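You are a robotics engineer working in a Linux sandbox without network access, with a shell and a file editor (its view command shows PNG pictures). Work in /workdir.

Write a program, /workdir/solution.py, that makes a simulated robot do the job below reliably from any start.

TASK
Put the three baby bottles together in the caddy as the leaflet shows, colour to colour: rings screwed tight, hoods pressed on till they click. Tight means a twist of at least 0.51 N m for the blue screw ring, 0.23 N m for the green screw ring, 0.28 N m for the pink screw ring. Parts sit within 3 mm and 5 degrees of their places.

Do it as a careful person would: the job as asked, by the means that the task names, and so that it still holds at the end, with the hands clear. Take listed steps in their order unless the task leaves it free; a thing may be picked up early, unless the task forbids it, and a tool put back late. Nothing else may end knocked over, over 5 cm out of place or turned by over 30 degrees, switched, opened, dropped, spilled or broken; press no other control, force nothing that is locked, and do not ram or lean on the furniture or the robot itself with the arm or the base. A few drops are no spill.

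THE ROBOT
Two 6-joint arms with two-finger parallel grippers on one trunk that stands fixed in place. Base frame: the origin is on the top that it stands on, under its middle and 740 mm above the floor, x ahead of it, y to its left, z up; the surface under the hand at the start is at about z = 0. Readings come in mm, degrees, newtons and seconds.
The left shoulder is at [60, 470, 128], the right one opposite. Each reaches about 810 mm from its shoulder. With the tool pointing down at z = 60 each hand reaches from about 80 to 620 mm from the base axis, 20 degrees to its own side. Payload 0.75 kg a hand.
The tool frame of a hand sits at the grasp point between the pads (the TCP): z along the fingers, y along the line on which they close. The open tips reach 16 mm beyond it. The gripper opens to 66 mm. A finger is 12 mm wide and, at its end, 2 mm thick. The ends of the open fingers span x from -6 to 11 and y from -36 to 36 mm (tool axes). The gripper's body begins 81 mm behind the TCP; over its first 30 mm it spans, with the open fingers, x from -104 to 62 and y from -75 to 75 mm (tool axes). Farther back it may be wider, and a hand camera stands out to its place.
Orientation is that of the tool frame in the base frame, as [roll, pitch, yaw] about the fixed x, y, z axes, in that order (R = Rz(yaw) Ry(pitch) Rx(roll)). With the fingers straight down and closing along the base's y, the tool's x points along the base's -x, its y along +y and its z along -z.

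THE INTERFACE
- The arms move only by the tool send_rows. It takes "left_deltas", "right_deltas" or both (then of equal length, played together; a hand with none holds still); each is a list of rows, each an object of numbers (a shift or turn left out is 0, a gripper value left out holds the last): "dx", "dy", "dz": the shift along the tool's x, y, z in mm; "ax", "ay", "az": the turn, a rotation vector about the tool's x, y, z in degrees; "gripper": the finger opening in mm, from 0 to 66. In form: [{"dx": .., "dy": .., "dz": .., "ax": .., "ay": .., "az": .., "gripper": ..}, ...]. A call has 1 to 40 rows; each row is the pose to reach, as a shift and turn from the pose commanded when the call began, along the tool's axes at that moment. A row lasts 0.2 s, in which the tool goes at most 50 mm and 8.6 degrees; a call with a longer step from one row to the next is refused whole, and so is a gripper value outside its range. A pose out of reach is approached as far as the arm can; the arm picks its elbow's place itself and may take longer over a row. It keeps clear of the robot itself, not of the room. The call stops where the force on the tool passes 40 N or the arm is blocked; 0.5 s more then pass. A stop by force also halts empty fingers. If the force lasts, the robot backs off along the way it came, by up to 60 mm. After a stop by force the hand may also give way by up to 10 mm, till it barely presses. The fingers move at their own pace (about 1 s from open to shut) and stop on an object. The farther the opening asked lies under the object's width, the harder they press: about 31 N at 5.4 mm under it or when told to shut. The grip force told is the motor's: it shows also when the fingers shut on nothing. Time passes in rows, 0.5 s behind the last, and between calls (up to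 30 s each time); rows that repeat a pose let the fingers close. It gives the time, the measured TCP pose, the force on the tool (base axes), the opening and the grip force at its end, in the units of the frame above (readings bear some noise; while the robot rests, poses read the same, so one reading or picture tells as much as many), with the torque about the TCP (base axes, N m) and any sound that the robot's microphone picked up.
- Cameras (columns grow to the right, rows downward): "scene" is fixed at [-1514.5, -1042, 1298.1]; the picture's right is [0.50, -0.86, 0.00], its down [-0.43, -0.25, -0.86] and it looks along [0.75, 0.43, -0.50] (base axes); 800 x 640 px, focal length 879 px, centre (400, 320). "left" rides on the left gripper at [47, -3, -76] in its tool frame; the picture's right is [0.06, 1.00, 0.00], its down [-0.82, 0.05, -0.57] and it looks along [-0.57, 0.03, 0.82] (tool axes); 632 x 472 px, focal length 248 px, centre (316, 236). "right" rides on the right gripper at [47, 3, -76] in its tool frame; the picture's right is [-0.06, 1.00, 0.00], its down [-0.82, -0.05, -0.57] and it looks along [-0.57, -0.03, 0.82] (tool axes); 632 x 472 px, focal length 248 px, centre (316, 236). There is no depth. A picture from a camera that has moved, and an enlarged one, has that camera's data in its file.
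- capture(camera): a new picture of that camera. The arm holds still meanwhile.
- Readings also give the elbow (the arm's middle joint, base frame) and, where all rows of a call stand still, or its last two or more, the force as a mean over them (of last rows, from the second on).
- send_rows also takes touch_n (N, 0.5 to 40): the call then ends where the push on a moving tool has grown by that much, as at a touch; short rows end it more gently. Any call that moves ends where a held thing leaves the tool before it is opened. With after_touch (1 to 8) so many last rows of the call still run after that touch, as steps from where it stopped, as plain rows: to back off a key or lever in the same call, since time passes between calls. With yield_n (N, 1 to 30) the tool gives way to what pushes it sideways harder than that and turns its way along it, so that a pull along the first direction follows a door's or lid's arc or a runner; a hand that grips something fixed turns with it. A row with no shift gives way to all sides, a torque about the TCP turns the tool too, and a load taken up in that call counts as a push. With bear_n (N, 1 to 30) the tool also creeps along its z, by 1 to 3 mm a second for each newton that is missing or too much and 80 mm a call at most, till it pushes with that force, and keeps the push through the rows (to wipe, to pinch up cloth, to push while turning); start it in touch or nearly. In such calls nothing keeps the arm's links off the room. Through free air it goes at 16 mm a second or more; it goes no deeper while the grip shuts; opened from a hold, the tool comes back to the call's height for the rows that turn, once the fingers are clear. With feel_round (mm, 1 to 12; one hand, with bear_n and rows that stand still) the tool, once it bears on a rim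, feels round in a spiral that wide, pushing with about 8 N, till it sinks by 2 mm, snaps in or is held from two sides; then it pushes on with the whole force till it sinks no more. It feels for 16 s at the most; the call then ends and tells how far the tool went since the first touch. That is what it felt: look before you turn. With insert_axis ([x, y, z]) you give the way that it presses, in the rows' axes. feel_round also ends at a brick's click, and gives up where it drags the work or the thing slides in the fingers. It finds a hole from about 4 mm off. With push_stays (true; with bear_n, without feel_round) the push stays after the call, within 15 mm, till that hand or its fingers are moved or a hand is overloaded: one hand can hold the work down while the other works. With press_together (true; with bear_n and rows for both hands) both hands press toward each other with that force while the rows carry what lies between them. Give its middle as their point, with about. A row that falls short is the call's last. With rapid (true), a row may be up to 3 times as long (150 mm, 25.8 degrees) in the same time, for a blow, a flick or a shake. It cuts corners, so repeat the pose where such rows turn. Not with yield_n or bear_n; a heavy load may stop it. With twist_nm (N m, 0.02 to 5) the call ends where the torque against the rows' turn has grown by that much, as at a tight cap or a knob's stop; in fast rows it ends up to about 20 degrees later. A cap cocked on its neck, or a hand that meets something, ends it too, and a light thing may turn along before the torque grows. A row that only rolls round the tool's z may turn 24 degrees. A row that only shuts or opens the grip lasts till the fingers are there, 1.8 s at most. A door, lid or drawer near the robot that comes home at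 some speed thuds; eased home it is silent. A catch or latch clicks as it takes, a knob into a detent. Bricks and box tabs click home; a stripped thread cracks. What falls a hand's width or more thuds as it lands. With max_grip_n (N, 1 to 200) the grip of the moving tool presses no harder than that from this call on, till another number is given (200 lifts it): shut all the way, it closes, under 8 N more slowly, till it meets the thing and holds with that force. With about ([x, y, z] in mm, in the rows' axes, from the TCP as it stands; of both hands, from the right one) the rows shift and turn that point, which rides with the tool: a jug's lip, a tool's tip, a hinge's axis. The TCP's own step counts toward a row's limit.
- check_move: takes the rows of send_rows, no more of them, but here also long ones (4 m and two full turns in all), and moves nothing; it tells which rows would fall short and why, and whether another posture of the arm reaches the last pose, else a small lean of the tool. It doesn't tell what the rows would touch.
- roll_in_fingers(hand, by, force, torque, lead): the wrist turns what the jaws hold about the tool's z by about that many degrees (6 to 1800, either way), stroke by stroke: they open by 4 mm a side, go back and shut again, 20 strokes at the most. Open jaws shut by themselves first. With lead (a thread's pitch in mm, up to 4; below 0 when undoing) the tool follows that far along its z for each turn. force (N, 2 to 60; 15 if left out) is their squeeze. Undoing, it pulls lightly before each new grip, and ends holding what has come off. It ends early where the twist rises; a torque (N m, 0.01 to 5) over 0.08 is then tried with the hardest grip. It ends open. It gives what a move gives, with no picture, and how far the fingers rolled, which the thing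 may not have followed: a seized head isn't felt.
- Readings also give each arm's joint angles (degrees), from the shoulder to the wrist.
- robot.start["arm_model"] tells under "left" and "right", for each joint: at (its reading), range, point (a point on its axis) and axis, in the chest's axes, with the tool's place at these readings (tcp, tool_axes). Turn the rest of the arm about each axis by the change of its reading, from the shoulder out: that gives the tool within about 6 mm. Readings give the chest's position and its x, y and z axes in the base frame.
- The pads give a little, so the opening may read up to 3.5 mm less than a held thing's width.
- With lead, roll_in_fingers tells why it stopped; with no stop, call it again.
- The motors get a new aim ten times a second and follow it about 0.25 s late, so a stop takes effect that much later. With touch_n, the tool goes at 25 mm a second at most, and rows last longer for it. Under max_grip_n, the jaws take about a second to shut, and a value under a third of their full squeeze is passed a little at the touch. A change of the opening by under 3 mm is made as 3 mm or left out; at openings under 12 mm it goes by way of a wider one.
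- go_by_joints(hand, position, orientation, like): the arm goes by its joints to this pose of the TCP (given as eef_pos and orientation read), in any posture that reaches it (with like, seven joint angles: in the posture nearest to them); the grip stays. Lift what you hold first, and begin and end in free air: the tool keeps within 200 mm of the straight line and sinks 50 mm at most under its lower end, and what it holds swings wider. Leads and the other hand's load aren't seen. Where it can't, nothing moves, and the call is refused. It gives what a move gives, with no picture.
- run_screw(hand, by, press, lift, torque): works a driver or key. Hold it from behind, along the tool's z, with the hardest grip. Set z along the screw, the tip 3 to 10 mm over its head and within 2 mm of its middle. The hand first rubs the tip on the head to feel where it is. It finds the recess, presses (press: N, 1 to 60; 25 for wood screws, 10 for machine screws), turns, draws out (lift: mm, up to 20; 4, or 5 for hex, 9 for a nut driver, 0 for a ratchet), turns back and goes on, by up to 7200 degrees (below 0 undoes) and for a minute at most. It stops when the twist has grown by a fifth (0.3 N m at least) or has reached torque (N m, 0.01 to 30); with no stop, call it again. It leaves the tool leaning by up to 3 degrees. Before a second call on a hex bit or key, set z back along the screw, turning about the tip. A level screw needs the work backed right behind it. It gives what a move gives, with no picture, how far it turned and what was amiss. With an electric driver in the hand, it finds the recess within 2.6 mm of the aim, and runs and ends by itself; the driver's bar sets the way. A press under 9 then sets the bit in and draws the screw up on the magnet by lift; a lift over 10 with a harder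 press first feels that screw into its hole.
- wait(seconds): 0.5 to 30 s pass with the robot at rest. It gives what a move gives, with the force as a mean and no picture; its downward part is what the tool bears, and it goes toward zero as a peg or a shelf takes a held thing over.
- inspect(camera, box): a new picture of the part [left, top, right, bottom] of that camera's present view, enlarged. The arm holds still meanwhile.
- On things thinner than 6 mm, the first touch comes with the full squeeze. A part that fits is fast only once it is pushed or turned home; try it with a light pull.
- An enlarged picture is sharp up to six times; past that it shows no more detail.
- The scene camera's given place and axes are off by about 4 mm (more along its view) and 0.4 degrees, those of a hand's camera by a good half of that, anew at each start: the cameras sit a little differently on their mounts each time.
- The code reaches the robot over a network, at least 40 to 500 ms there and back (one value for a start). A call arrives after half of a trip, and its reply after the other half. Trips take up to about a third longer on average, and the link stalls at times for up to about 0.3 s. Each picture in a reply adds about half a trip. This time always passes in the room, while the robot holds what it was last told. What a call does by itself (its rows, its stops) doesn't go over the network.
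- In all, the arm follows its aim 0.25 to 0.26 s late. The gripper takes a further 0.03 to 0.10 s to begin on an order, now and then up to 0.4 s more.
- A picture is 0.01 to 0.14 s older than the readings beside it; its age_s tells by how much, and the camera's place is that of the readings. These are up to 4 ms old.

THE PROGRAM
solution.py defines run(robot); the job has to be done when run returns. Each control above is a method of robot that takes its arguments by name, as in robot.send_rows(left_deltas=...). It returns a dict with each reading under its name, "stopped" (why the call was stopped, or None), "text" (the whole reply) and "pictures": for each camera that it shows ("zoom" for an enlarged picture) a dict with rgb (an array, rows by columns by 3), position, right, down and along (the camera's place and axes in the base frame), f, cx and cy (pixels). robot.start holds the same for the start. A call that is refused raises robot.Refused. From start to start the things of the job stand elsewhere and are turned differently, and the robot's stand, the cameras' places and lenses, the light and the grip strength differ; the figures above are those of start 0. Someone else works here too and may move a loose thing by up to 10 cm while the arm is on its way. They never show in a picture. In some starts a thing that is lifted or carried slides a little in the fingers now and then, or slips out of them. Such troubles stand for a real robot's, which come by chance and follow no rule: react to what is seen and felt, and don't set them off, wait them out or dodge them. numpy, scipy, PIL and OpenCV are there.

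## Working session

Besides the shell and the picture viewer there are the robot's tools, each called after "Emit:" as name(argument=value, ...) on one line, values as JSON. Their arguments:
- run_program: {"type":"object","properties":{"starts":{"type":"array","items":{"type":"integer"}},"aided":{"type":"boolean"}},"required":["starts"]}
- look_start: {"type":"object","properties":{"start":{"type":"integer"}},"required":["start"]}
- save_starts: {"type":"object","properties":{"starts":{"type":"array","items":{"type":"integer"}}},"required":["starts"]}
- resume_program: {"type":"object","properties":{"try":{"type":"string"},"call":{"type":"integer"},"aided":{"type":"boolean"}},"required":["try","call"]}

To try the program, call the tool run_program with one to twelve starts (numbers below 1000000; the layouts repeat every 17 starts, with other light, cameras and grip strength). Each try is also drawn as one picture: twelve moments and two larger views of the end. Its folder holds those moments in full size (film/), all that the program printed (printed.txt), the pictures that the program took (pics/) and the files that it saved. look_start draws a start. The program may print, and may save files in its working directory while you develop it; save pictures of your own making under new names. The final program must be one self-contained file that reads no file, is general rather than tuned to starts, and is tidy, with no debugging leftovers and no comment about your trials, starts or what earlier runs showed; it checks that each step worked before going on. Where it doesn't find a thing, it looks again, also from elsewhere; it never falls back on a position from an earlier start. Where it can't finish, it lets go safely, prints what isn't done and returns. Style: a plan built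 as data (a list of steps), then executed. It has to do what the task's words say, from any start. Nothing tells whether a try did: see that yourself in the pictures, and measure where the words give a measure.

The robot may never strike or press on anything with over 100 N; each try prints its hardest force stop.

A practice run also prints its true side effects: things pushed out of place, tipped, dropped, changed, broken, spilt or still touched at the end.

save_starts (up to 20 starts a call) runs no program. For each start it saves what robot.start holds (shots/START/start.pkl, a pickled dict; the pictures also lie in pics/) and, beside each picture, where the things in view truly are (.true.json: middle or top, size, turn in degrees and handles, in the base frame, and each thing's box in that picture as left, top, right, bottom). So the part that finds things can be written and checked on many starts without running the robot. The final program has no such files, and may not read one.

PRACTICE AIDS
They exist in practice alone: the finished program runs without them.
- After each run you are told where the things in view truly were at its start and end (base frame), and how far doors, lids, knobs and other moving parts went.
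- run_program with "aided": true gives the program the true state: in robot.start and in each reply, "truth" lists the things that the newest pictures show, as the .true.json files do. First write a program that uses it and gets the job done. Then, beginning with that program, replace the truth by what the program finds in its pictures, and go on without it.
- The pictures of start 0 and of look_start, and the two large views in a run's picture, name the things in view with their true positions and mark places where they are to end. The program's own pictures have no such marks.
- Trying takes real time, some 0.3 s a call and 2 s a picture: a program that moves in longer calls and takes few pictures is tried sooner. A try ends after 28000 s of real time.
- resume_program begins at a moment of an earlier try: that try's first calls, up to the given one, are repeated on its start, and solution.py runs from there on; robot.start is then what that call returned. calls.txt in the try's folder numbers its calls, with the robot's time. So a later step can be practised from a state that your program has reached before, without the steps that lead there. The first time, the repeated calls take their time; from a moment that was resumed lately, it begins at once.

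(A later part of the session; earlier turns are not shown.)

```bash
cd /workdir; cat src/f_job.py
```

```text
# ---------------------------------------------------------------- grasps

PINCH = np.array([2.5, 0.0, 8.0])       # the middle of the pads, in the tool frame
YAWS = np.arange(0.0, 360, 10)
LEANS = (0, 10, 20, 30, 40, -10, -20, -30)
BACK = 65.0                             # how far from a part the hand stops to look at it

# Where a part is pinched, how hard (N), the opening that shows it is held, the handiest lean, the
# height of its underside above the bottle's once in place, and a tilt from which it drops upright.
Handling = namedtuple("Handling", "pinch squeeze gaps lean seat righting")
HANDLING = {
    "bottle": Handling(68, 200, (44, 53), 20, 0, 8),
    "teat": Handling(18.5, 12, (13, 23), 10, 103, 25),
    "ring": Handling(14, 200, (39, 51), 0, 101, 40),
    "hood": Handling(14, 200, (38, 54), 10, 99, 20),
}
THREAD_LEAD, THREAD_DEPTH = 4.0, 6.0


def grasp(thing, yaw, lean):
    """The tool pose that pinches a part; yaw and lean count from the part's axis."""
    R = swing(UP, thing.axis) @ pointing(yaw, lean)
    return thing.at(HANDLING[thing.kind].pinch) - R @ PINCH, R


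def in_tool(thing, p, R):
    return thing.moved(-R.T @ p, R.T)


def backed(p, R, distance):
    return p - distance * R[..., 2], R


def level_jaws(ease, R):
    """Rule out the poses in which the fingers close upward or downward."""
    return np.where(abs(R[..., 2, 1]) < 0.2, ease - 20 * abs(R[..., 2, 1]), -99)


def place_poses(goal, under, in_hand, yaw, lean):
    """Tool poses that hold a part at its goal, and over it."""
    R = grasp(goal, yaw, lean)[1] @ swing(in_hand.axis, pointing(0, lean).T @ UP)
    p = goal.base - R @ in_hand.base
    rise = max([t.at(t.height)[2] - goal.base[2] for t in under] + [0]) + 20
    return (p, R), (p + rise * UP, R)


class Planner:
    """Chooses hands, grasps and places by the room that they leave."""

    def __init__(self, room):
        self.room = room

    def pick_ease(self, arm, thing, lean):
        p, R = grasp(thing, YAWS, lean)
        return level_jaws(self.room.ease(arm, [backed(p, R, BACK), (p + 35 * UP, R), (p, R)], skip=[thing]), R)

    def place_ease(self, arm, thing, goal, under, lean, in_hand=None):
        in_hand = in_hand or in_tool(goal, *grasp(goal, 0, lean))
        down, over = place_poses(goal, under, in_hand, YAWS, lean)
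        ease = np.minimum(self.room.ease(arm, [over], skip=[thing, *under], held=in_hand),
                          self.room.ease(arm, [down, backed(*down, 45)], skip=[thing, *under]))
        return level_jaws(ease, down[1])

    def best_yaw(self, arm, ease, poses):
        """Of the yaws with the most room, one that the arm gets to without much turning."""
        way = np.nan_to_num(norm(arm.solve(*poses) - arm.q), nan=999)
        around = np.minimum(np.roll(ease, 1), np.roll(ease, -1)).clip(0)
        best = np.argmax(ease + 0.2 * around - 0.02 * way - 99 * (ease < CRAMPED))
        if ease[best] < CRAMPED:
            raise Trouble(f"the {arm.name} hand has no room there")
        return YAWS[best]

    def grasps(self, thing):
        """The arms and leans that can pick a part up, and how much room each has."""
        leans = LEANS if thing.tilt < 20 else range(-170, 180, 10)
        options = [(arm, lean, self.pick_ease(arm, thing, lean).max())
                   for arm in self.room.arms for lean in leans]
        return [option for option in options if option[2] > CRAMPED]

    def carry(self, thing, grasps, goal, under=()):
        """The arm and lean with the most room at both ends, or None."""
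        options = []
        for arm, lean, start in grasps:
            end = self.place_ease(arm, thing, goal, under, lean).max()
            if end > CRAMPED and (lean in LEANS or not under):
                reach = max(norm(t.base - arm.shoulder) for t in (thing, goal))
                odd = abs(lean - HANDLING[thing.kind].lean) if thing.tilt < 20 else 0
                options.append((min(start, end) + 0.3 * (start + end) - 0.01 * reach - 0.25 * odd, (arm, lean)))
        return max(options, key=lambda option: option[0])[1] if options else None

    def free_spots(self, thing, *near):
        """Empty spots of the table, spread out, and first those on the way between the points."""
        spots = np.insert(np.mgrid[150:480:30, -540:541:30].reshape(2, -1).T, 2, 0, 1).astype(float)
        free = np.min([norm((spots - t.middle)[:, :2]) - t.radius for t in self.room.standing(thing)], 0)
        cost = sum(norm(spots - point) for point in near) - 4 * free.clip(0, 110)
        chosen = []
        for i in np.argsort(cost):
            if free[i] > 60 and all(norm(spots[i] - spot) > 45 for spot in chosen):
                chosen.append(spots[i])
        return chosen[:25]

    def relay(self, thing, grasps, goal, under):
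        """Where to put a part down on the way: nearer its goal, upright, or better turned to be righted."""
        spots = self.free_spots(thing, thing.middle, goal.base)
        tilts = [0] if thing.tilt < 20 else [0, HANDLING[thing.kind].righting, RESTS[thing.kind][1]]
        for tilt in tilts:
            for spot in spots:
                inward = self.room.arms[int(spot[1] < 0)].shoulder - spot
                yaw = np.degrees(np.arctan2(inward[1], inward[0]))
                for yaw in yaw + np.array([0, 60, -60, 180] if tilt else [0]):
                    stand = resting(thing.kind, thing.colour, spot, tilt, yaw)
                    carry = self.carry(thing, grasps, stand)
                    if carry and (thing.tilt > 20 or self.carry(thing, self.grasps(stand), goal, under)):
                        return stand, carry
        raise Trouble(f"no hand can take the {thing} to its place")

    def peeking(self, arm, goal, under, p, R):
        """A posture near that pose from which the camera sees past the load onto its goal."""
        mouth = Thing("ring", goal.colour, goal.at(-8 if len(under) > 1 else 8))
        shifts = np.mgrid[-40:61:20, -60:61:30, 4:55:25].reshape(3, -1).T
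        ahead = unit(np.cross(R[:, 1], UP))
        spots = p + shifts @ [ahead, np.cross(UP, ahead), UP]
        Rs = np.broadcast_to(R, (len(spots), 3, 3))
        ease = self.room.ease(arm, [(spots, Rs), ((spots + p) / 2, Rs)], skip=under, held=arm.in_hand)
        cost = 0.0025 * norm(shifts) + 0.03 * np.maximum(12 - ease, 0)
        best, score = p, -np.inf
        for i in np.argsort(cost):
            if ease[i] > CRAMPED and 0.8 - cost[i] > score:
                others = self.room.standing(*under) + [arm.in_hand.moved(spots[i], R)]
                view = View(arm, arm.solve(spots[i], R))
                seen = 0.5 * min(view.share_seen(under, others), 0.8) + 0.4 * view.share_seen([mouth], others)
                if seen - cost[i] > score:
                    best, score = spots[i], seen - cost[i]
        return arm.solve(best, R)

    def viewpoint(self, arm, point, distance, leans, unlike=()):
        """A near posture with room to look at a point, from another side than the given places."""
        R = pointing(YAWS[:, None], np.array(leans))
        p = point - R @ (arm.mount[0] + distance * arm.mount[1][:, 2])
        way = np.nan_to_num(norm(arm.solve(p, R) - arm.q), nan=999)
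        ease = self.room.ease(arm, [(p, R)])
        eyes = unit((p + R @ arm.mount[0] - point)[..., :2])
        alike = sum(np.maximum(80 - angle_between(eyes, unit((eye - point)[:2])), 0) for eye in unlike)
        best = np.unravel_index(np.argmax(ease - 0.1 * way - 0.5 * alike - 99 * (ease < CRAMPED)), ease.shape)
        if ease[best] < CRAMPED:
            raise Trouble(f"the {arm.name} hand finds no place to look from")
        return arm.solve(p[best], R[best])

    def strokes(self, stack, ways):
        """Arm, lean, the yaws of a clockwise stroke, and the yaw and way of leaning for the last twist."""
        ring, options = stack[-1], []
        for arm in self.room.arms:
            for lean in LEANS:
                pose = grasp(ring, YAWS, lean)
                free = self.room.ease(arm, [pose, backed(*pose, BACK)], skip=stack)
                for way in ways:
                    leant = ring.moved(0, turn(11 * np.cross(UP, way)), stack[1].base)
                    ease = np.minimum(free, self.room.ease(arm, [grasp(leant, YAWS, lean)], skip=stack))
                    ease = np.min([np.roll(ease, k) for k in range(4)], 0)
                    best = np.argmax(ease)
                    if ease[best] > 0:
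                        after, before = (np.argmin(np.roll(free, -best)[order] > CRAMPED)
                                         for order in (slice(None), slice(None, None, -1)))
                        stroke = YAWS[best] + 10 * np.arange(max(after - 1, 0), -max(before, 3) - 1, -1)
                        score = min(ease[best], 12) + min(len(stroke), 18) / 3 - 0.4 * abs(lean) - norm(
                            ring.base - arm.shoulder) / 100
                        options.append((score, (arm, lean, stroke, YAWS[best], way)))
        if not options:
            raise Trouble(f"no hand has room to turn the {ring}")
        return max(options, key=lambda option: option[0])[1]


# ---------------------------------------------------------------- the job

class Job:
    def __init__(self, robot):
        self.robot = robot
        self.arms = [Arm(robot, "left"), Arm(robot, "right")]
        self.room = Room(self.arms)
        self.planner = Planner(self.room)
        self.stacks = {}        # for each colour its cup and what stands in it, from the bottom up
        self.busy = self.arms[0]

    def loose(self):
        return self.room.standing(*sum(self.stacks.values(), []))

    def park(self, arm):
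        posture = view_posture(arm, VIEWS[-1])
        if norm(arm.q - posture) > 5:
            self.busy = arm
            self.room.travel(arm, posture)

    def go(self, arm, posture):
        self.park(self.room.other(arm))
        self.busy = arm
        self.room.travel(arm, posture)

    # -- looking

    def capture(self, arm):
        return Picture(arm, self.robot.capture(camera=arm.name)["pictures"][arm.name])

    def look_around(self):
        pictures = []
        for arm in sorted(self.arms, key=lambda arm: -arm.q[0]):
            for view in VIEWS:
                self.go(arm, view_posture(arm, view))
                pictures.append(self.capture(arm))
        survey(self.room, pictures)
        self.stacks = {t.colour: [t] for t in self.room.things if t.kind == "cup"}

    def look(self, arm):
        """Take a picture, and note any loose part in it that is no longer where it was."""
        picture = self.capture(arm)
        picture.classify()
        held = [arm.in_hand.moved(*picture.tool)] if arm.load else []
        for thing in self.loose():
            others = self.room.standing(thing) + held
            if not thing.lost and norm(thing.middle - picture.eye) < 350 and picture.share_seen([thing], others) > 0.8:
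                thing.lost = picture.fit([thing], others, give=(4, 4, 3)).support < 0.35
            if thing.lost:
                self.notice(picture, thing, others)
        return picture

    def notice(self, picture, thing, others):
        """Look for a lost part in a picture: on the table, or askew on what it was over."""
        shapes = [(thing.kind, tilt, yaw) for tilt in RESTS[thing.kind]
                  for yaw in (range(0, 360, 20) if tilt % 180 else [0])]
        fits = list(picture.sightings(thing.colour, shapes, others))
        for fit in fits:
            tilt = min(RESTS[thing.kind], key=lambda tilt: abs(tilt - fit.thing.tilt))
            yaw = np.degrees(np.arctan2(fit.thing.axis[1], fit.thing.axis[0]))
            fit.thing = resting(thing.kind, thing.colour, fit.thing.middle, tilt, yaw)
        for stack in self.stacks.values():
            if norm((stack[0].base - thing.middle)[:2]) < 35 and thing.base[2] > 5:
                seat = self.seat(thing, stack)
                fits += [picture.fit([seat.moved(0, turn(tilt * heading(yaw)), seat.base)], others, (3, 3, 5), (8, 8, 0))
                         for tilt in (12, 30, 50) for yaw in range(0, 360, 45)]
        fits = [fit for fit in fits if fit.support > 0.65 and fit.seen > 0.5]
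        if fits:
            thing.put(max(fits, key=lambda fit: fit.support - norm(fit.thing.base - thing.base) / 2000).thing)

    def search(self, thing):
        """Look for a lost part: first around its last place, then over the whole table."""
        arms, eyes = sorted(self.arms, key=lambda arm: norm(arm.pose()[0] - thing.base)), []
        for arm in arms:
            for distance in (270, 340):
                with suppress(Trouble):
                    point = np.r_[thing.middle[:2], 40]
                    self.go(arm, self.planner.viewpoint(arm, point, distance, (-10, 0, 10), eyes))
                    eyes.append(self.look(arm).eye)
                if not thing.lost:
                    return
        for arm in arms:
            for view in VIEWS:
                self.go(arm, view_posture(arm, view))
                self.look(arm)
                if not thing.lost:
                    return
        print(f"the {thing} is nowhere to be seen")
        thing.lost = False

    def locate(self, picture, things, held=()):
        """Set the place of a part or a stack by a picture."""
        fit = picture.fit(things, self.room.standing(*things) + list(held), give=(6, 6, 0.5), sway=(0.2, 0.2, 5))
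        if not fit.good:
            things[0].lost = True
            raise Trouble(f"the {things[0]} is not where it was")
        shift = (fit.thing.base - things[0].base) * [1, 1, 0]
        for thing, found in zip(things, fit.things):
            thing.base, thing.lost = thing.base + shift, False
            if thing.tilt > 20:
                thing.axis = found.axis

    def see_load(self, arm, picture):
        """Measure how the part sits in the fingers."""
        firm, slid = (picture.fit([arm.in_hand.moved(*picture.tool)], give=(mm, 0.4, mm),
                                  sway=(0.7, 1.5 * mm, 0.7), frame=picture.tool[1]) for mm in (0.7, 4))
        fit = slid if slid.support > firm.support + 0.1 else firm
        if not fit.good:
            raise Trouble(f"the {arm.load} is not seen in the fingers")
        arm.in_hand = in_tool(fit.thing, *picture.tool)
        return fit.thing

    def check_top(self, arm, stack):
        """By slanting pictures: whether the top part of a stack sits in its place."""
        top, eyes = stack[-1], []
        for _ in range(3):
            self.go(arm, self.planner.viewpoint(arm, stack[1].at(100 if len(stack) > 2 else 60), 185, (20, 30), eyes))
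            picture = self.look(arm)
            eyes.append(picture.eye)
            self.locate(picture, stack)
            fit = picture.fit([top], self.room.standing(top), give=(1, 1, 4), sway=(3, 3, 0))
            if (fit.support > (0.7 if top.kind == "teat" else 0.45) and fit.thing.tilt < 5
                    and norm(fit.thing.middle - top.middle) < 3):
                return True
        return False

    # -- picking and placing

    def seat(self, thing, stack):
        return Thing(thing.kind, thing.colour, [*stack[-1].base[:2], PLATE_TOP + HANDLING[thing.kind].seat])

    def pick(self, arm, thing, lean):
        yaw = self.planner.best_yaw(arm, self.planner.pick_ease(arm, thing, lean), grasp(thing, YAWS, lean))
        self.go(arm, arm.solve(*backed(*grasp(thing, yaw, lean), BACK)))
        for distance, leeway in ((35, 15), (8, 5)):
            before = thing.moved(0)
            self.locate(self.look(arm), [thing])
            if norm(thing.base - before.base) > leeway or angle_between(thing.axis, before.axis) > 20:
                raise Trouble(f"the {thing} has moved")
            p, R = grasp(thing, yaw, lean)
            arm.line(*backed(p, R, (p - arm.pose()[0]) @ R[:, 2] - 8))
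            arm.line(*backed(p, R, distance))
        arm.settle(p, R, 1.2, 1.5)
        pose = arm.pose()
        arm.grip(0, HANDLING[thing.kind].squeeze)
        self.check_hold(arm, thing)
        arm.load, arm.lean, held = thing, lean, in_tool(thing, *pose)
        arm.in_hand = held.moved([0, -held.at(HANDLING[thing.kind].pinch)[1], 0])
        if thing.kind == "teat":
            arm.in_hand.dent = np.array([0, 1 - arm.gap / 25, 0])
        arm.line(p + 35 * UP, R, 10)

    def check_hold(self, arm, thing):
        low, high = HANDLING[thing.kind].gaps
        if not low < arm.gap < high:
            raise Trouble(f"the {thing} is not in the fingers")

    def poses_at(self, arm, goal, under, yaw=None):
        """The yaw with which to put the load down, and the tool's poses at its goal and over it."""
        if yaw is None:
            ease = self.planner.place_ease(arm, arm.load, goal, under, arm.lean, arm.in_hand)
            yaw = self.planner.best_yaw(arm, ease, place_poses(goal, under, arm.in_hand, YAWS, arm.lean)[1])
        return yaw, *place_poses(goal, under, arm.in_hand, yaw, arm.lean)

    def place(self, arm, stack):
        """Put the load on top of a stack."""
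        thing = arm.load
        for _ in range(4):
            before, axis = self.seat(thing, stack), arm.in_hand.axis
            yaw, _, over = self.poses_at(arm, before, stack)
            self.go(arm, self.planner.peeking(arm, before, stack, *over))
            self.check_hold(arm, thing)
            picture = self.look(arm)
            self.locate(picture, stack, [self.see_load(arm, picture)])
            goal = self.seat(thing, stack)
            if norm(goal.base - before.base) > 10 or angle_between(axis, arm.in_hand.axis) > 10:
                continue
            _, (p, R), over = self.poses_at(arm, goal, stack, yaw)
            arm.line(*over)
            arm.settle(over[0] - 12 * UP, R, 0.8, 3)
            if self.set_down(arm, p, R, [1.5, 2.5, 3.5]) and (thing.kind != "hood" or self.click(arm, p, R)):
                return self.let_go(arm, goal)
            arm.line(*over)
        raise Trouble(f"the {thing} does not go into its place")

    def lay_down(self, arm, stand):
        """Put the load on the table, to be picked up anew."""
        thing = arm.load
        yaw, _, over = self.poses_at(arm, stand, [])
        self.go(arm, arm.solve(*over))
        with suppress(Trouble):
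            self.see_load(arm, self.look(arm))
        _, down, over = self.poses_at(arm, stand, [], yaw)
        arm.line(*over)
        self.set_down(arm, *down, [])
        self.let_go(arm, stand)
        thing.lost = True

    def set_down(self, arm, p, R, radii):
        """Lower the load; where it catches on a rim, rub it round at these radii until it slips in."""
        for _ in range(20):
            high = arm.pose()[0][2] - p[2]
            step = min(high + 3, 9)
            arm.bear(arm.straight(p + (high - step) * UP, R, 4))
            now = arm.pose()[0][2] - p[2]
            if now < 0 or now < 2.5 and step < 9:
                return True
            if high - now < 0.4 * step:
                if not radii:
                    break
                circle = radii.pop(0) * heading(np.arange(0, 361, 30))
                arm.bear(arm.solve(p + now * UP + np.vstack([circle, 0 * UP]), R), -6 * UP)
        return False

    def click(self, arm, p, R):
        """Press harder and harder until a click is heard."""
        for force in range(8, 37, 4):
            if "snap" not in arm.heard:
                arm.bear([arm.solve(p, R)] * 2, -force * UP)
        clicked = "snap" in arm.heard
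        arm.relax()
        return clicked

    def let_go(self, arm, place):
        arm.grip(OPEN)
        arm.load.put(place)
        arm.load = arm.in_hand = None
        arm.line(*backed(*arm.pose(), 45))

    def put(self, kind, colour):
        """Fetch a part, by way of other places on the table if need be, and add it to its stack."""
        stack = self.stacks[colour]
        for _ in range(5):
            for thing in self.loose():
                if thing.lost:
                    self.search(thing)
            thing = min((t for t in self.loose() if t.kind == kind and t.colour in (colour, "cream")),
                        key=lambda t: norm(t.base - stack[0].base))
            goal, grasps = self.seat(thing, stack), self.planner.grasps(thing)
            carry = self.planner.carry(thing, grasps, goal, stack) if thing.tilt < 60 else None
            if carry:
                break
            stand, (arm, lean) = self.planner.relay(thing, grasps, goal, stack)
            self.pick(arm, thing, lean)
            self.lay_down(arm, stand)
        else:
            raise Trouble(f"the {thing} cannot be brought to stand")
        arm, lean = carry
        self.pick(arm, thing, lean)
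        self.place(arm, stack)
        stack.append(thing)
        if not self.check_top(arm, stack):
            stack.pop().lost = True
            raise Trouble(f"the {thing} does not sit in its place")

    def recover(self):
        """After trouble: get the hand clear and empty."""
        arm = self.busy
        if arm.load:
            try:
                arm.grip(0, HANDLING[arm.load.kind].squeeze)
                self.check_hold(arm, arm.load)
            except Trouble:
                arm.load.put(arm.in_hand.moved(*arm.pose()))
                arm.load.lost = True
                arm.load = arm.in_hand = None
        if not arm.load:
            arm.relax()
            arm.grip(OPEN)
        p, R = arm.pose()
        if p[2] < 200:
            with suppress(Trouble):
                arm.line(*((p + 45 * UP, R) if arm.load else backed(p, R, 50)))
        if arm.load:
            for spot in self.planner.free_spots(arm.load, p):
                for tilt in RESTS[arm.load.kind]:
                    stand = resting(arm.load.kind, arm.load.colour, spot, tilt)
                    if self.planner.place_ease(arm, arm.load, stand, [], arm.lean, arm.in_hand).max() > CRAMPED:
                        return self.lay_down(arm, stand)
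            raise Trouble(f"there is no place to put the {arm.load} down")

    # -- screwing a ring tight

    def take_ring(self, arm, ring, yaw, lean):
        arm.settle(*grasp(ring, yaw, lean), 1.5, 1.5)
        arm.grip(0)
        self.check_hold(arm, ring)
        arm.relax()

    def twisted(self, arm, start, foot, tilt, twists):
        """Postures of a hand that began at start, turned about a bottle that leans by tilt."""
        R = tilt @ spin(2, -np.asarray(twists, float))
        return arm.solve(foot + R @ (start[0] - foot), R @ start[1])

    def run_down(self, arm, stack, lean, stroke):
        """Turn the ring down its thread, pressing so that the bottle doesn't turn along."""
        ring, floor = stack[-1], PLATE_TOP + HANDLING["ring"].seat - THREAD_DEPTH
        left = 360 * (ring.base[2] - floor) / THREAD_LEAD + 70
        while left > 0:
            self.take_ring(arm, ring, stroke[0], lean)
            by = min(left, stroke[0] - stroke[-1])
            twists = np.linspace(0, by, int(by / 7) + 2)
            path = self.twisted(arm, arm.pose(), ring.base, np.eye(3), twists)
            arm.bear([path[0], *path], -14 * UP)
            arm.relax()
            arm.grip(OPEN - 4)
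            left -= by
            ring.base[2] = max(floor, ring.base[2] - by * THREAD_LEAD / 360)
            yaws = stroke[0] - twists[::-1]
            if left > 0:
                arm.follow(arm.solve(*grasp(ring, yaws, lean)))
        return yaws[0]

    def wrench(self, arm, stack, yaw, lean, way):
        """Lean the bottle until it jams in its cup, then twist the ring; give the torque reached."""
        ring, foot = stack[-1], stack[1].base
        wanted = 1.15 * TIGHT_NM[ring.colour] + 0.14
        self.take_ring(arm, ring, yaw, lean)
        start, tilt = arm.pose(), turn(7 * np.cross(UP, way))
        side, twist, torque = 17 * wanted, 0.0, 0.0
        arm.bear([arm.q] * 2, -15 * UP)
        while torque < wanted and twist < 30:
            push = side * way - min(2.8 * side, 30) * UP
            arm.bear(self.twisted(arm, start, foot, tilt, [twist] * 3), push)
            last, torque = torque, arm.torque @ tilt @ UP
            if twist > 4 and torque < last + 0.04:
                side = min(side + 1.5, 15)
            twist += np.clip((wanted - torque) / 0.08, 1.5, 4)
        twist = -turn_of(tilt.T @ arm.pose()[1] @ start[1].T)[2]
        upright = self.twisted(arm, (start[0] - 2 * UP, start[1]), foot, np.eye(3), [twist] * 2)
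        arm.bear(upright, -12 * UP)
        arm.relax()
        arm.grip(OPEN - 4)
        return torque >= wanted

    def tighten(self, kind, colour):
        stack = self.stacks[colour]
        ring, middle = stack[-1], self.stacks["green"][0].base
        ways = [unit(self.stacks[c][0].base - middle) for c in ("blue", "pink") if c != colour]
        arm, lean, stroke, yaw, way = self.planner.strokes(stack, ways)
        self.go(arm, arm.solve(*backed(*grasp(ring, stroke[0], lean), BACK)))
        self.locate(self.look(arm), stack)
        arm.line(*backed(*grasp(ring, stroke[0], lean), BACK - 10))
        arm.line(*backed(*grasp(ring, stroke[0], lean), 8))
        now = self.run_down(arm, stack, lean, stroke)
        arm.follow(arm.solve(*grasp(ring, np.linspace(now, yaw, int(abs(yaw - now) / 7) + 2), lean)))
        tight = self.wrench(arm, stack, yaw, lean, way)
        arm.line(*backed(*arm.pose(), 45))
        if not (self.check_top(arm, stack) and tight):
            raise Trouble(f"the {ring} is not tight")
```

```bash
cd /workdir; cat src/c_room.py src/d_vision.py src/e_survey.py src/g_plan.py
```

```text
# ---------------------------------------------------------------- room to move

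MAST_BALLS = np.array([(0, 0, 0, 52), (0, 0, 45, 48)]
                      + [(-0.33 * h, 0, 90 + h, 42) for h in range(0, 400, 50)], float)
ROOMY, CRAMPED = 20.0, 3.0      # free distances that leave nothing to wish, and that just do
LEAFLET_WIDTH, LEAFLET_HEIGHT, LEAFLET_SLOPE = 420.0, 265.0, 0.5


def box_distance(*beyond):
    """Signed distance to a box, from how far a point lies beyond each pair of its faces."""
    beyond = np.stack(np.broadcast_arrays(*beyond))
    return np.sqrt(np.sum(np.maximum(beyond, 0) ** 2, 0)) + np.minimum(beyond.max(0), 0)


class Room:
    """What is known to stand on the table, and ways for the arms between it."""

    def __init__(self, arms):
        self.arms = arms
        self.things = []
        self.floor = 127.0      # until the table has been seen, keep above all that may be on it
        self.leaflet = np.array([450.0, 0, 0]), heading(0)   # middle of its foot line, way into it
        self.random = np.random.default_rng(0)

    def other(self, arm):
        return self.arms[self.arms[0] is arm]

    def standing(self, *but):
        return [t for t in self.things if t not in but and t not in [arm.load for arm in self.arms]]

    def clearance(self, arm, q, gap=OPEN, skip=(), partner=None, held=None):
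        """Least free distance for each posture; below zero where it can't be taken."""
        q = np.atleast_2d(q)
        valid = ((q >= JOINT_LOW) & (q <= JOINT_HIGH)).all(1)
        out = np.full(len(q), -99.0)
        for part in np.array_split(np.flatnonzero(valid), valid.sum() // 200 + 1):
            if len(part):
                out[part] = self.free_distance(arm, q[part], gap, skip, partner, held)
        return out

    def free_distance(self, arm, q, gap, skip, partner, held):
        centres, radii = arm.balls(q, gap)
        p, R = arm.pose(q)
        if held:
            spots = held.at(np.linspace(0.15, 0.85, 3)[:, None] * held.height)
            centres = np.concatenate([p[:, None] + spots @ np.swapaxes(R, 1, 2), centres], 1)
            radii = np.r_[[held.radius + 2] * 3, radii]
        posts = np.array([post for t in self.standing(*skip) for post in t.posts()]
                         + [(*self.other(arm).shoulder[:2], 95, 170)])
        hand = slice(None, -10)
        x, y, z = (centres[..., i, None] for i in range(3))
        free = [box_distance(np.hypot(x - posts[:, 0], y - posts[:, 1]) - posts[:, 2],
                             z - posts[:, 3]).min(2) - radii]
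        low = np.arange(len(radii)) < len(radii) - len(BODY_BALLS) - 12    # fingers and load may go low
        free.append((centres[..., 2] - radii - self.floor + 12 * low)[:, hand])
        balls = MAST_BALLS if partner is None else np.vstack([MAST_BALLS, np.column_stack(partner)])
        free.append((norm(centres[:, :, None] - balls[:, :3]) - balls[:, 3]).min(2) - radii)
        free.append(box_distance(norm(centres[:, hand, :2] - arm.shoulder[:2]) - 62,
                                 centres[:, hand, 2] - 175) - radii[hand])
        foot, inward = self.leaflet
        depth, height = (centres - foot) @ inward, centres[..., 2]
        free.append(box_distance(
            (LEAFLET_SLOPE * height - depth) / np.hypot(1, LEAFLET_SLOPE), depth - 200,
            abs((centres - foot) @ np.cross(UP, inward)) - LEAFLET_WIDTH / 2,
            height - LEAFLET_HEIGHT) - radii - 4)
        return np.concatenate(free, 1).min(1)

    def ease(self, arm, poses, **how):
        """For arrays of tool poses to be taken in turn: the least room, to things or joint limits."""
        least = ROOMY
        for p, R in poses:
            q = arm.solve(p, R).reshape(-1, 6)
            slack = np.nan_to_num(np.minimum(q - JOINT_LOW, JOINT_HIGH - q), nan=-99) * [6, 3, 3, 2, 3, 2]
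            room = np.minimum(self.clearance(arm, q, **how), slack.min(1))
            least = np.minimum(least, room.reshape(p.shape[:-1]))
        return least

    def routes(self, arm, goal, margin=22.0):
        """Ways from the present posture to the goal, as lists of postures, the shortest first."""
        other = self.other(arm)
        partner = other.balls(other.q, OPEN)
        free = lambda q: self.clearance(arm, np.clip(q, JOINT_LOW, JOINT_HIGH), arm.gap,
                                        partner=partner, held=arm.in_hand)
        ends = np.array([arm.q, goal])
        end_free = free(ends)
        weights = np.array([8, 7, 5, 3, 3, 1.5])

        def passable(a, b):
            q = np.linspace(a, b, int(norm((b - a) * weights) / 18) + 2)
            away = norm((q[:, None] - ends) * weights)
            return (free(q) >= np.minimum((end_free - 3 + 0.15 * away).min(1), margin)).all()

        if passable(*ends):
            yield [goal]
        p, R = arm.pose(ends)
        raised = [arm.solve(p + h * UP, R) for h in (30, 70, 120, 180)]
        mix = self.random.random((400, 1))
        loose = ends[0] + mix * (ends[1] - ends[0]) + self.random.random((400, 1)) * (
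            self.random.normal(size=(400, 6)) * [25, 15, 15, 20, 15, 20] - [8, 25, 0, 0, 0, 0])
        vias = np.vstack(raised + [loose])
        vias = np.clip(vias[np.isfinite(vias).all(1)], JOINT_LOW + 1, JOINT_HIGH - 1)
        vias = vias[free(vias) > margin + 5]
        legs = norm((vias[:, None] - ends) * weights)
        first = [i for i in np.argsort(legs[:, 0])[:70] if passable(ends[0], vias[i])]
        last = [i for i in np.argsort(legs[:, 1])[:70] if passable(vias[i], ends[1])]
        length = lambda i, j: legs[i, 0] + norm((vias[i] - vias[j]) * weights) + legs[j, 1]
        for i, j in sorted(((i, j) for i in first for j in last), key=lambda ij: length(*ij))[:400]:
            if passable(vias[i], vias[j]):
                yield [vias[i], vias[j], goal]

    def travel(self, arm, goal):
        """Take the arm to a posture through free air."""
        arm.fall_in_step()
        for count, route in enumerate(self.routes(arm, goal)):
            if arm.allowed(route):
                path = []
                for a, b in zip([arm.q, *route], route):
                    path += arm.subdivide([a, b], 30 if arm.load else 40, 7.5) + [b]
                return arm.follow(path[:-1])
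            if count > 5:
                break
        raise Trouble(f"no free way for the {arm.name} arm")


# ---------------------------------------------------------------- pictures

# A finger as the hand's camera sees it, from the upper corner of its tip on; y counts from the pad.
FINGER_OUTLINE = np.array([(8.2, 0.2, 16), (-2, 0, 15), (-25, 5.5, -56), (-60, 25, -70), (-60, 300, -70),
                           (20, 300, -37), (20, 20, -37)])


CUBE = np.vstack([np.eye(3), -np.eye(3)]) * 1.4


def on_table(spot):
    return (spot[..., 0] > 0) & (spot[..., 0] < 680) & (abs(spot[..., 1]) < 720)


def ramp(x, zero, one):
    return np.clip((x - zero) / (one - zero), 0, 1)


class View:
    """What a hand's camera takes in at a posture."""

    def __init__(self, arm, q):
        self.arm, self.q, self.gap = arm, q, arm.gap
        self.focal, self.centre = arm.focal, arm.centre
        self.place()

    def place(self):
        self.tool = self.arm.pose(self.q)
        self.eye, self.axes = self.arm.camera(*self.tool)
        self.hidden = np.zeros(self.arm.pixels, np.float32)
        for side in (-1, 1):
            corners = (FINGER_OUTLINE + [0, self.gap / 2, 0]) * [1, side, 1]
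            pixels = self.project(self.tool[0] + corners @ self.tool[1].T)
            cv2.fillPoly(self.hidden, [pixels.astype(np.int32)], 1)
        self.hidden = cv2.dilate(self.hidden, np.ones((7, 7)))
        self.hidden[[0, -1]] = self.hidden[:, [0, -1]] = 1

    def project(self, points):
        d = (points - self.eye) @ self.axes
        return self.centre + self.focal * d[..., :2] / np.maximum(d[..., 2:], 1)

    def rays(self, pixels):
        return unit(np.insert((pixels - self.centre) / self.focal, 2, 1, -1) @ self.axes.T)

    def ground(self, pixels, z=0.0):
        rays = self.rays(pixels)
        return self.eye + rays * (z - self.eye[2]) / np.minimum(rays[..., 2:], -1e-3)

    @staticmethod
    def sample(image, pixels):
        at = (pixels - 0.5).astype(np.float32).reshape(len(pixels), -1, 2)
        values = cv2.remap(image, at, None, cv2.INTER_LINEAR, borderMode=cv2.BORDER_REPLICATE)
        return values.reshape(pixels.shape[:-1] + image.shape[2:])

    def contour(self, things, others=()):
        """The outline points that show: in space, in the picture, their normals and thing.

        Last comes the share of the outline that they are."""
        parts, whole = [], 0
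        for index, thing in enumerate(things):
            points, outward = thing.outline(self.eye, 1.2 * norm(thing.middle - self.eye) / 200 + 0.6)
            rays, far = unit(points - self.eye), norm(points - self.eye)
            keep = np.ones(len(points), bool)
            for mate in things:
                if mate is not thing:
                    keep &= ~mate.hides(self.eye, unit(points + 0.5 * outward - self.eye))
            whole += keep.sum()
            for other in others:
                keep &= ~other.hides(self.eye, rays, far - 2)
            pixels = self.project(points)
            keep &= (rays @ self.axes[:, 2] > 0.3) & (abs(pixels - self.centre) < self.centre - 3).all(1)
            tangent = unit(self.project(points + 0.1 * np.cross(outward, rays)) - pixels)
            normals = tangent[:, ::-1] * [-1, 1]
            normals *= np.sign(np.sum(normals * (self.project(points + 0.1 * outward) - pixels), 1))[:, None]
            parts.append([a[keep] for a in (points, pixels, normals, np.full(len(keep), index))])
        return *map(np.concatenate, zip(*parts)), max(whole, 1)

    def share_seen(self, things, others):
        _, pixels, _, _, whole = self.contour(things, others)
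        return (self.sample(self.hidden, pixels) == 0).sum() / whole if len(pixels) else 0.0


class Picture(View):
    """A hand camera's picture, with maps of how much each pixel looks like each colour."""

    def __init__(self, arm, data):
        axes = np.array([data[key] for key in ("right", "down", "along")]).T
        R = turn(turn_of(axes)) @ arm.drawn_mount[1].T
        super().__init__(arm, arm.unchain(data["position"] - R @ arm.drawn_mount[0], R))
        self.rgb = np.asarray(data["rgb"], np.float32)
        self.tone = np.sqrt(cv2.GaussianBlur(self.rgb, (0, 0), 0.7))

    def tints(self):
        """Each pixel's colour relative to the table's, which undoes the light and the cast."""
        r, g, b = np.moveaxis(np.log((self.tone ** 2 + 8) / (self.arm.wood + 8), dtype=np.float32), -1, 0)
        cool = 0.86 * (b - g) - 0.51 * (r - g)      # from the table's colour to white and on to blue
        rosy = 0.86 * (r - g) + 0.51 * (b - g)      # from green to pink
        return cool / self.arm.vividness, rosy / self.arm.vividness, (r + g) / 2

    def classify(self):
        cool, rosy, light = self.tints()
        lit = ramp(light + 0.5 * np.maximum(cool - 0.5, 0) + abs(rosy), -1.2, -0.8)
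        self.maps = {
            "pink": lit * ramp(rosy, 0.12, 0.28) * ramp(cool + 0.3 * rosy, -0.05, 0.1),
            "green": lit * ramp(rosy, -0.1, -0.25) * ramp(cool + 0.3 * rosy, 0.5, 0.4),
            "blue": lit * ramp(cool - 0.2 * np.maximum(light, -0.3), 0.44, 0.56)
            * ramp(abs(rosy + 0.3 * cool - 0.15), 0.45, 0.3),
            "cream": ramp(abs(rosy + 0.05), 0.12, 0.07) * ramp(cool, 0.36, 0.26) * ramp(light, -1.2, -0.8),
            "wood": ramp(cool, 0.3, 0.2) * ramp(abs(rosy), 0.2, 0.12) * ramp(light, -0.9, -0.6),
            "light": light,
        }
        self.shades = {     # these rise by one or more from outside a part of that colour to inside
            "pink": 6 * np.clip(rosy, 0.04, 0.7) * lit,
            "green": 6 * np.clip(-rosy, 0.02, 0.7) * lit,
            "blue": (3 * np.clip(cool, 0, 0.9) + self.maps["blue"]) * lit,
            "cream": 5 * np.minimum(cool, 0.4) + 2.5 * light - 10 * np.maximum(abs(rosy + 0.04) - 0.08, 0),
        }

    def steps(self, things, owner, pixels, normals, span):
        """How well the picture at each place looks like the edge of its thing, from -1 to 1."""
        out = np.zeros(pixels.shape[:-1])
        inner, outer = (pixels + side * span * normals[:, None] for side in (-1, 1))
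        for index in set(owner):
            mine, thing = owner == index, things[index]
            tint = self.shades[thing.colour]
            out[mine] = np.clip(self.sample(tint, inner[mine]) - self.sample(tint, outer[mine]), -1, 1)
            if thing.kind == "teat" and thing.middle[2] > 45:   # its background may be paler or darker
                edge = ramp(self.contrast(pixels[mine], normals[mine], span), 0.3, 1.3)
                out[mine] = self.sample(self.maps["cream"], inner[mine]) * (edge + 0.3) - 0.3
        return out

    def contrast(self, pixels, normals, span):
        inner, outer = (self.sample(self.tone, pixels + side * span * normals[:, None]) for side in (-1, 1))
        return norm(inner - outer)

    def fit(self, things, others=(), give=(10, 10, 1), sway=(0.2, 0.2, 0), frame=np.eye(3)):
        """Shift and turn things as one body until their outline lies on the picture's edges.

        give and sway are the likely shifts along and turns about the frame's axes."""
        pivot = things[0].middle
        basis = np.zeros((6, 6))
        basis[:3, :3], basis[3:, 3:] = frame * give, frame * sway
        x, swell = np.zeros(6), 0.0

        def slopes(points):
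            moves = basis[:3].T[:, None] + np.cross(np.radians(basis[3:].T[:, None]), points - pivot)
            return np.moveaxis(self.project(points + 0.01 * moves) - self.project(points), 0, -1) / 0.01

        for stage, reach in enumerate((2.5, 0.7, 4, 3, 2, 2, 2)):
            moved = [t.moved(basis[:3] @ x, turn(basis[3:] @ x), pivot) for t in things]
            points, pixels, normals, owner, whole = self.contour(moved, others)
            if len(points) < 12:
                return Fit(self, moved, 0.0, 0.0)
            J = slopes(points)
            if stage < 2:       # slide the whole outline over the picture
                to_x = np.linalg.pinv(J.mean(0))
                wide = np.clip(reach * np.linalg.norm(J.mean(0), 2), 3, 70)
                pitch = max(wide / 22, 1)
                shifts = np.mgrid[-wide:wide + 0.1:pitch, -wide:wide + 0.1:pitch].reshape(2, -1).T
                at = pixels[:, None] + shifts
                score = (np.maximum(self.steps(moved, owner, at, normals, 1 + pitch / 2), -0.3)
                         + 0.4 * ramp(self.contrast(at, normals, 0.5 + pitch / 2), 0.3, 1.5))
                clear = 1 - self.sample(self.hidden, at)
                score = np.sum(score * clear, 0) / (0.7 * clear.sum(0) + 0.3 * len(points))
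                x = x + to_x @ shifts[np.argmax(score - 0.012 * norm(x + shifts @ to_x.T) ** 2)]
                continue
            along = np.arange(-reach - 0.5, reach + 0.6, 0.5)
            at = pixels[:, None] + along[:, None] * normals[:, None]
            step, edge = self.steps(moved, owner, at, normals, 2), self.contrast(at, normals, 0.75)
            best = np.argmax((edge * (0.25 + ramp(step, 0, 0.5)))[:, 1:-1], 1) + 1
            before, peak, after = (edge[np.arange(len(best)), best + k] for k in (-1, 0, 1))
            miss = along[best] + np.clip(0.25 * (after - before) / np.maximum(2 * peak - before - after, 1e-3), -0.5, 0.5)
            step = step[np.arange(len(best)), best]
            clear = self.sample(self.hidden, at).max(1) < 0.5
            found = clear * (peak > 0.35) * (peak >= np.maximum(before, after)) * (0.3 + 0.7 * ramp(step, 0.1, 0.4))
            A = np.c_[np.sum(J * normals[..., None], 1), np.full(len(J), 0.4)]
            now, change = np.r_[x, swell], np.r_[np.zeros(6), swell]
            for _ in range(4):
                weight = found / (1 + ((miss - A @ change) / (0.3 * reach)) ** 2) * 100 / whole
                change = np.linalg.solve(A.T * weight @ A + np.eye(7), A.T * weight @ miss - np.r_[x, 0])
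            x, swell = x + change[:6], change[6]
        agree = found * (abs(miss - A @ change) < 0.9 + 0.4 * self.focal / norm(points - self.eye))
        moved = [t.moved(basis[:3] @ x, turn(basis[3:] @ x), pivot) for t in things]
        return Fit(self, moved, agree.sum() / max(clear.sum(), 1), clear.sum() / whole)

    def blobs(self, colour, known):
        """The pixels of each patch of this colour on the table, apart from the known things."""
        tint = self.maps[colour]
        if colour == "cream":       # a teat is only a little paler than the wood around it
            tint = self.shades[colour]
            small = np.clip(20 * tint[::2, ::2] + 128, 0, 255).astype(np.uint8)
            usual = cv2.resize(cv2.medianBlur(small, 41), tint.shape[::-1]).astype(np.float32)
            tint = tint - (usual - 128) / 20 - 0.2
        mask = ((tint > 0.5) & (self.hidden == 0)).astype(np.uint8)
        for thing in known:
            if thing.colour == colour and (thing.middle - self.eye) @ self.axes[:, 2] > 60:
                hull = cv2.convexHull(self.project(thing.outline(self.eye)[0]).astype(np.int32))
                cv2.polylines(cv2.fillConvexPoly(mask, hull, 0), [hull], True, 0, 5)
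        count, labels, stats, centres = cv2.connectedComponentsWithStats(
            cv2.morphologyEx(mask, cv2.MORPH_CLOSE, np.ones((3, 3))))
        for label in np.flatnonzero(stats[1:, cv2.CC_STAT_AREA] >= 25) + 1:
            spot = self.ground(centres[label], 20)
            if on_table(spot) and norm(spot - self.eye) < 750:
                yield labels == label, centres[label] + 0.5

    def overlap(self, thing, patch):
        """Slide a thing over the table onto a patch; give it and how much the two overlap."""
        rows, columns = np.nonzero(patch)
        own = np.c_[columns, rows] + 0.5
        for _ in range(2):
            corners = self.project(thing.middle + np.hypot(thing.radius, thing.height / 2) * CUBE)
            both = np.clip(np.vstack([corners, own]), 0, 2 * self.centre - 1)
            (left, top), (right, bottom) = both.min(0), both.max(0)
            pixels = np.mgrid[left:right:32j, top:bottom:32j].reshape(2, -1).T
            at = tuple(pixels.astype(int).T[::-1])
            model, real = thing.hides(self.eye, self.rays(pixels)) & (self.hidden[at] == 0), patch[at]
            if not model.any():
                return thing, 0.0
            ends = self.ground(np.array([pixels[model].mean(0), own.mean(0)]), thing.middle[2])
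            thing = thing.moved(ends[1] - ends[0])
        return thing, (model & real).sum() / (model | real).sum()

    def sightings(self, colour, shapes, known=()):
        """Fits of the parts that lie free on the table in one of the shapes (kind, tilt, yaw)."""
        for patch, centre in self.blobs(colour, known):
            guesses = []
            for kind, tilt, yaw in shapes:
                height = resting(kind, colour, UP, tilt).middle[2]
                guesses.append(self.overlap(resting(kind, colour, self.ground(centre, height), tilt, yaw), patch))
            guesses.sort(key=lambda guess: -guess[1])
            fits = []
            for thing, overlap in guesses[:5]:
                if overlap > max(0.75 * guesses[0][1], 0.2 if colour == "cream" else 0.5):
                    fit = self.fit([thing], known, give=(5, 5, 4), sway=(0.2, 0.2, 12))
                    fit.worth = fit.seen * (fit.support - 0.4) * (0.8 if colour == "cream" else overlap)
                    if fit.seen > 0.55 and fit.support > 0.55 and self.plausible(fit.thing):
                        fits.append(fit)
            if fits:
                yield max(fits, key=lambda fit: fit.worth)

    def plausible(self, thing):
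        """Whether it has wood around it, unlike a drawing, and a teat no colour in it."""
        _, pixels, normals, _, _ = self.contour([thing])
        if thing.kind == "teat" and any(
                self.sample(self.maps[c], pixels - 2 * normals).mean() > 0.15 for c in COLOURS):
            return False
        return thing.kind == "cup" or self.sample(self.maps["wood"], pixels + 6 * normals).mean() > 0.4


class Fit:
    """Things as a picture shows them: the share of their outline in view, and of that confirmed."""

    def __init__(self, picture, things, support, seen):
        self.picture, self.things, self.thing = picture, things, things[0]
        self.support, self.seen = support, seen
        self.good = support > 0.45 and seen > 0.2


# ---------------------------------------------------------------- the survey of the table

# Seen from the arm's foot: bearing toward the middle, distance, height, the tool's yaw and lean.
VIEWS = [(70, 290, 270, 0, -14), (68, 330, 330, 0, 15), (62, 400, 340, 70, 0), (50, 330, 380, -70, 14),
         (35, 450, 340, 20, 15), (25, 420, 290, 140, 12), (0, 380, 350, -10, 22), (-5, 280, 270, 0, -14)]
# Likely errors: the joints' offsets, the stand's shift and turn, the camera's shift and turn.
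ARM_DOUBT = np.array([0.9, 0.6, 0.6, 2.5, 1.5, 2.5, 3, 3, 1.5, 0.25, 0.25, 0.1, 2.5, 2, 3, 0.3, 0.3, 0.3])


def view_posture(arm, view):
    bearing, distance, height, yaw, lean = view
    return arm.unchain(arm.shoulder * [1, 1, 0] + distance * heading(arm.side * bearing) + height * UP,
                       pointing(arm.side * (bearing + yaw), lean))


def learn_colours(arm, pictures):
    """Note how this arm's camera shows the table and white things."""
    pixels = np.mgrid[4:pictures[0].rgb.shape[1]:8, 4:160:8].reshape(2, -1).T
    at = tuple(pixels.T[::-1])
    arm.wood = np.median(np.vstack([p.rgb[at][abs(p.ground(pixels)[:, 0] - 285) < 165] for p in pictures]), 0)
    cool, rosy, light = np.concatenate([np.array(p.tints())[:, p.hidden == 0] for p in pictures], 1)
    white = (cool > 0.2) & (abs(rosy) < 0.15) & (light > -0.4)
    arm.vividness *= np.clip(np.median((cool - 0.2 * light)[white]) / 0.36, 0.7, 1.4)


def finger_tips(pictures):
    """The pixels of the open fingers' upper corners, from what is dark in all the pictures."""
    light = np.median([p.maps["light"] for p in pictures], 0)
    first = pictures[0]
    for side in (-1, 1):
        corner = (FINGER_OUTLINE[0] + [0, first.gap / 2, 0]) * [1, side, 1]
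        start = first.project(first.tool[0] + first.tool[1] @ corner)
        pixels = start + np.moveaxis(np.mgrid[-25:25:0.25, -25:25:0.25], 0, -1)
        dark = (first.sample(light, pixels) < -0.7).astype(np.uint8)
        pixels = pixels[cv2.morphologyEx(dark, cv2.MORPH_OPEN, np.ones((5, 5))) > 0]
        if len(pixels):
            yield corner, pixels[np.argmin(pixels @ [side, 1])]


def calibrate(arms, pictures, things, matches):
    """Adjust the arms' errors and the things' places until all pictures agree.

    A match is a thing with the fit that a picture gave for it."""
    tips = [list(finger_tips([p for p in pictures if p.arm is arm])) for arm in arms]
    shot = np.array([pictures.index(fit.picture) for _, fit in matches])
    which = np.array([things.index(thing) for thing, _ in matches])
    seen = np.array([unit(fit.thing.middle - fit.picture.eye) @ fit.picture.axes for _, fit in matches])
    trust = np.array([fit.seen ** 3 * fit.support for _, fit in matches])[:, None]
    owner = np.array([arms.index(p.arm) for p in pictures])
    postures = np.array([p.q for p in pictures])
    middles = np.array([t.middle for t in things])
    cups = [i for i, t in enumerate(things) if t.kind == "cup"]
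    sizes = np.cumsum([2 * len(ARM_DOUBT), 2 * len(things)])

    def apply(x):
        errors, shifts, wobble = np.split(x, sizes)
        for arm, error in zip(arms, errors.reshape(2, -1) * ARM_DOUBT):
            arm.offset, move, lean, shift, twist = np.split(error, [6, 9, 12, 15])
            arm.stand = arm.shoulder + move, turn(lean)
            arm.mount = arm.drawn_mount[0] + shift, turn(twist) @ arm.drawn_mount[1]
        return 100 * np.insert(shifts.reshape(-1, 2), 2, 0, 1), 0.08 * wobble.reshape(-1, 6)

    def misses(x, blur):
        shifts, wobble = apply(x)
        eyes, axes, out = np.zeros((len(pictures), 3)), np.zeros((len(pictures), 3, 3)), [x]
        for index, arm in enumerate(arms):
            mine = owner == index
            eyes[mine], axes[mine] = arm.camera(*arm.pose(postures[mine] + wobble[mine]))
            camera = pictures[np.argmax(mine)]
            for corner, pixel in tips[index]:
                d = (corner - arm.mount[0]) @ arm.mount[1]
                out.append(camera.centre + camera.focal * d[:2] / d[2] - pixel)
        places = middles + shifts
        miss = trust * (np.einsum("ij,ijk->ik", unit(places[which] - eyes[shot]), axes[shot]) - seen) / blur
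        size = norm(miss)[:, None] + 1e-9
        out.append((miss / size * 2 * np.sqrt(np.log1p(size ** 2 / 4))).ravel())
        blue, green, pink = places[cups]
        out += [2 * (blue + pink - 2 * green), [2 * (norm(pink - blue) - 2 * CUP_PITCH)]]
        return np.concatenate(out)

    x = np.zeros(sizes[-1] + 6 * len(pictures))
    for blur in (0.04, 0.008, 0.002):
        x = least_squares(misses, x, args=(blur,), max_nfev=10).x
    for thing, shift in zip(things, apply(x)[0]):
        thing.base = thing.base + shift
    for picture in pictures:
        picture.place()


def densest(fits, radius):
    """The sightings that lie together with the greatest worth."""
    groups = [[f for f in fits if norm(f.thing.base - centre.thing.base) < radius] for centre in fits]
    return max(groups, key=lambda group: sum(f.worth for f in group), default=[])


def mean_thing(fits):
    weights = [f.worth / norm(f.thing.base - f.picture.eye) ** 2 for f in fits]
    spot = np.average([f.thing.base for f in fits], 0, weights)
    kind, colour = fits[0].thing.kind, fits[0].thing.colour
    return Thing(kind, colour, [*spot[:2], PLATE_TOP * (kind == "cup")])


def find_coloured(pictures):
    """The cups, bottles, rings and hoods, with the sightings that back them."""
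    things, matches, kinds = [], [], ("cup", "bottle", "ring", "hood")
    for colour in COLOURS:
        fits = [fit for p in pictures for fit in p.sightings(colour, [(kind, 0, 0) for kind in kinds])]
        for kind in kinds:
            group = densest([f for f in fits if f.thing.kind == kind], 60)
            if group:
                things.append(mean_thing(group))
                matches += [(things[-1], fit) for fit in group]
    worth = lambda thing: sum(fit.worth for t, fit in matches if t is thing)
    cups = sorted((t for t in things if t.kind == "cup"), key=worth)
    if len(cups) < 2:
        raise Trouble("the caddy is not in sight")
    (i, a), (j, b) = ((COLOURS.index(t.colour), t) for t in cups[-2:])
    third = Thing("cup", COLOURS[3 - i - j], a.base + (b.base - a.base) * (3 - 2 * i - j) / (j - i))
    cups = sorted([a, b, third], key=lambda t: COLOURS.index(t.colour))
    things = cups + [t for t in things if t.kind != "cup"]
    return things, [(thing, fit) for thing, fit in matches if thing in things]


def find_teats(pictures, others, count):
    fits, teats = [fit for p in pictures for fit in p.sightings("cream", [("teat", 0, 0)])], []
    while len(teats) < count:
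        fits = [f for f in fits if all(norm((f.thing.base - t.base)[:2]) > 45 for t in others + teats)]
        if not fits:
            break
        teats.append(mean_thing(densest(fits, 15)))
    return teats


def find_leaflet(pictures):
    """The leaflet's foot: a line with wood before and beside it, and none seen behind it."""
    spots = np.insert(np.moveaxis(np.mgrid[340:700:5, -600:600:5], 0, -1), 2, 0, -1)
    wood = np.zeros(spots.shape[:2], np.float32)
    for picture in pictures:
        pixels = picture.project(spots)
        vote = np.where(picture.sample(picture.maps["wood"], pixels) > 0.5, 1.0, -0.2)
        wood += vote * (picture.sample(picture.hidden, pixels) == 0)
    wood = np.sign(wood)
    cells = np.insert(np.moveaxis(np.mgrid[-110:111:5, -270:271:5], 0, -1), 2, 0, -1)
    options = []
    for yaw in range(-20, 21):
        depth, aside = cells @ heading(yaw), abs(cells @ heading(yaw + 90)) - LEAFLET_WIDTH / 2
        pattern = np.where((depth > 0) & (aside < 0), -1.0, 1.0) * ((abs(depth) < 40) & (aside < 45))
        score = cv2.filter2D(wood, -1, pattern, borderType=cv2.BORDER_CONSTANT)[:54]
        options.append((score.max(), yaw, np.unravel_index(score.argmax(), score.shape)))
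    _, yaw, cell = max(options)
    return spots[cell].astype(float), heading(yaw)


def survey(room, pictures):
    """Calibrate the arms and note where everything stands."""
    for arm in room.arms:
        learn_colours(arm, [p for p in pictures if p.arm is arm])
    for picture in pictures:
        picture.classify()
    things, matches = find_coloured(pictures)
    calibrate(room.arms, pictures, things, matches)
    things += find_teats(pictures, things, 3)
    fits = [(thing, picture.fit([thing], [t for t in things if t is not thing], give=(3, 3, 3)))
            for picture in pictures for thing in things if norm(thing.base - picture.eye) < 750]
    calibrate(room.arms, pictures, things, [(t, f) for t, f in fits if f.seen > 0.55 and f.support > 0.55])
    room.things, room.leaflet, room.floor = things, find_leaflet(pictures), 0.0


# ---------------------------------------------------------------- the plan

PLAN = ([("put", "bottle", colour) for colour in COLOURS]
        + [("put", "teat", colour) for colour in COLOURS]
        + [(action, "ring", colour) for colour in COLOURS for action in ("put", "tighten")]
        + [("put", "hood", colour) for colour in COLOURS])
```

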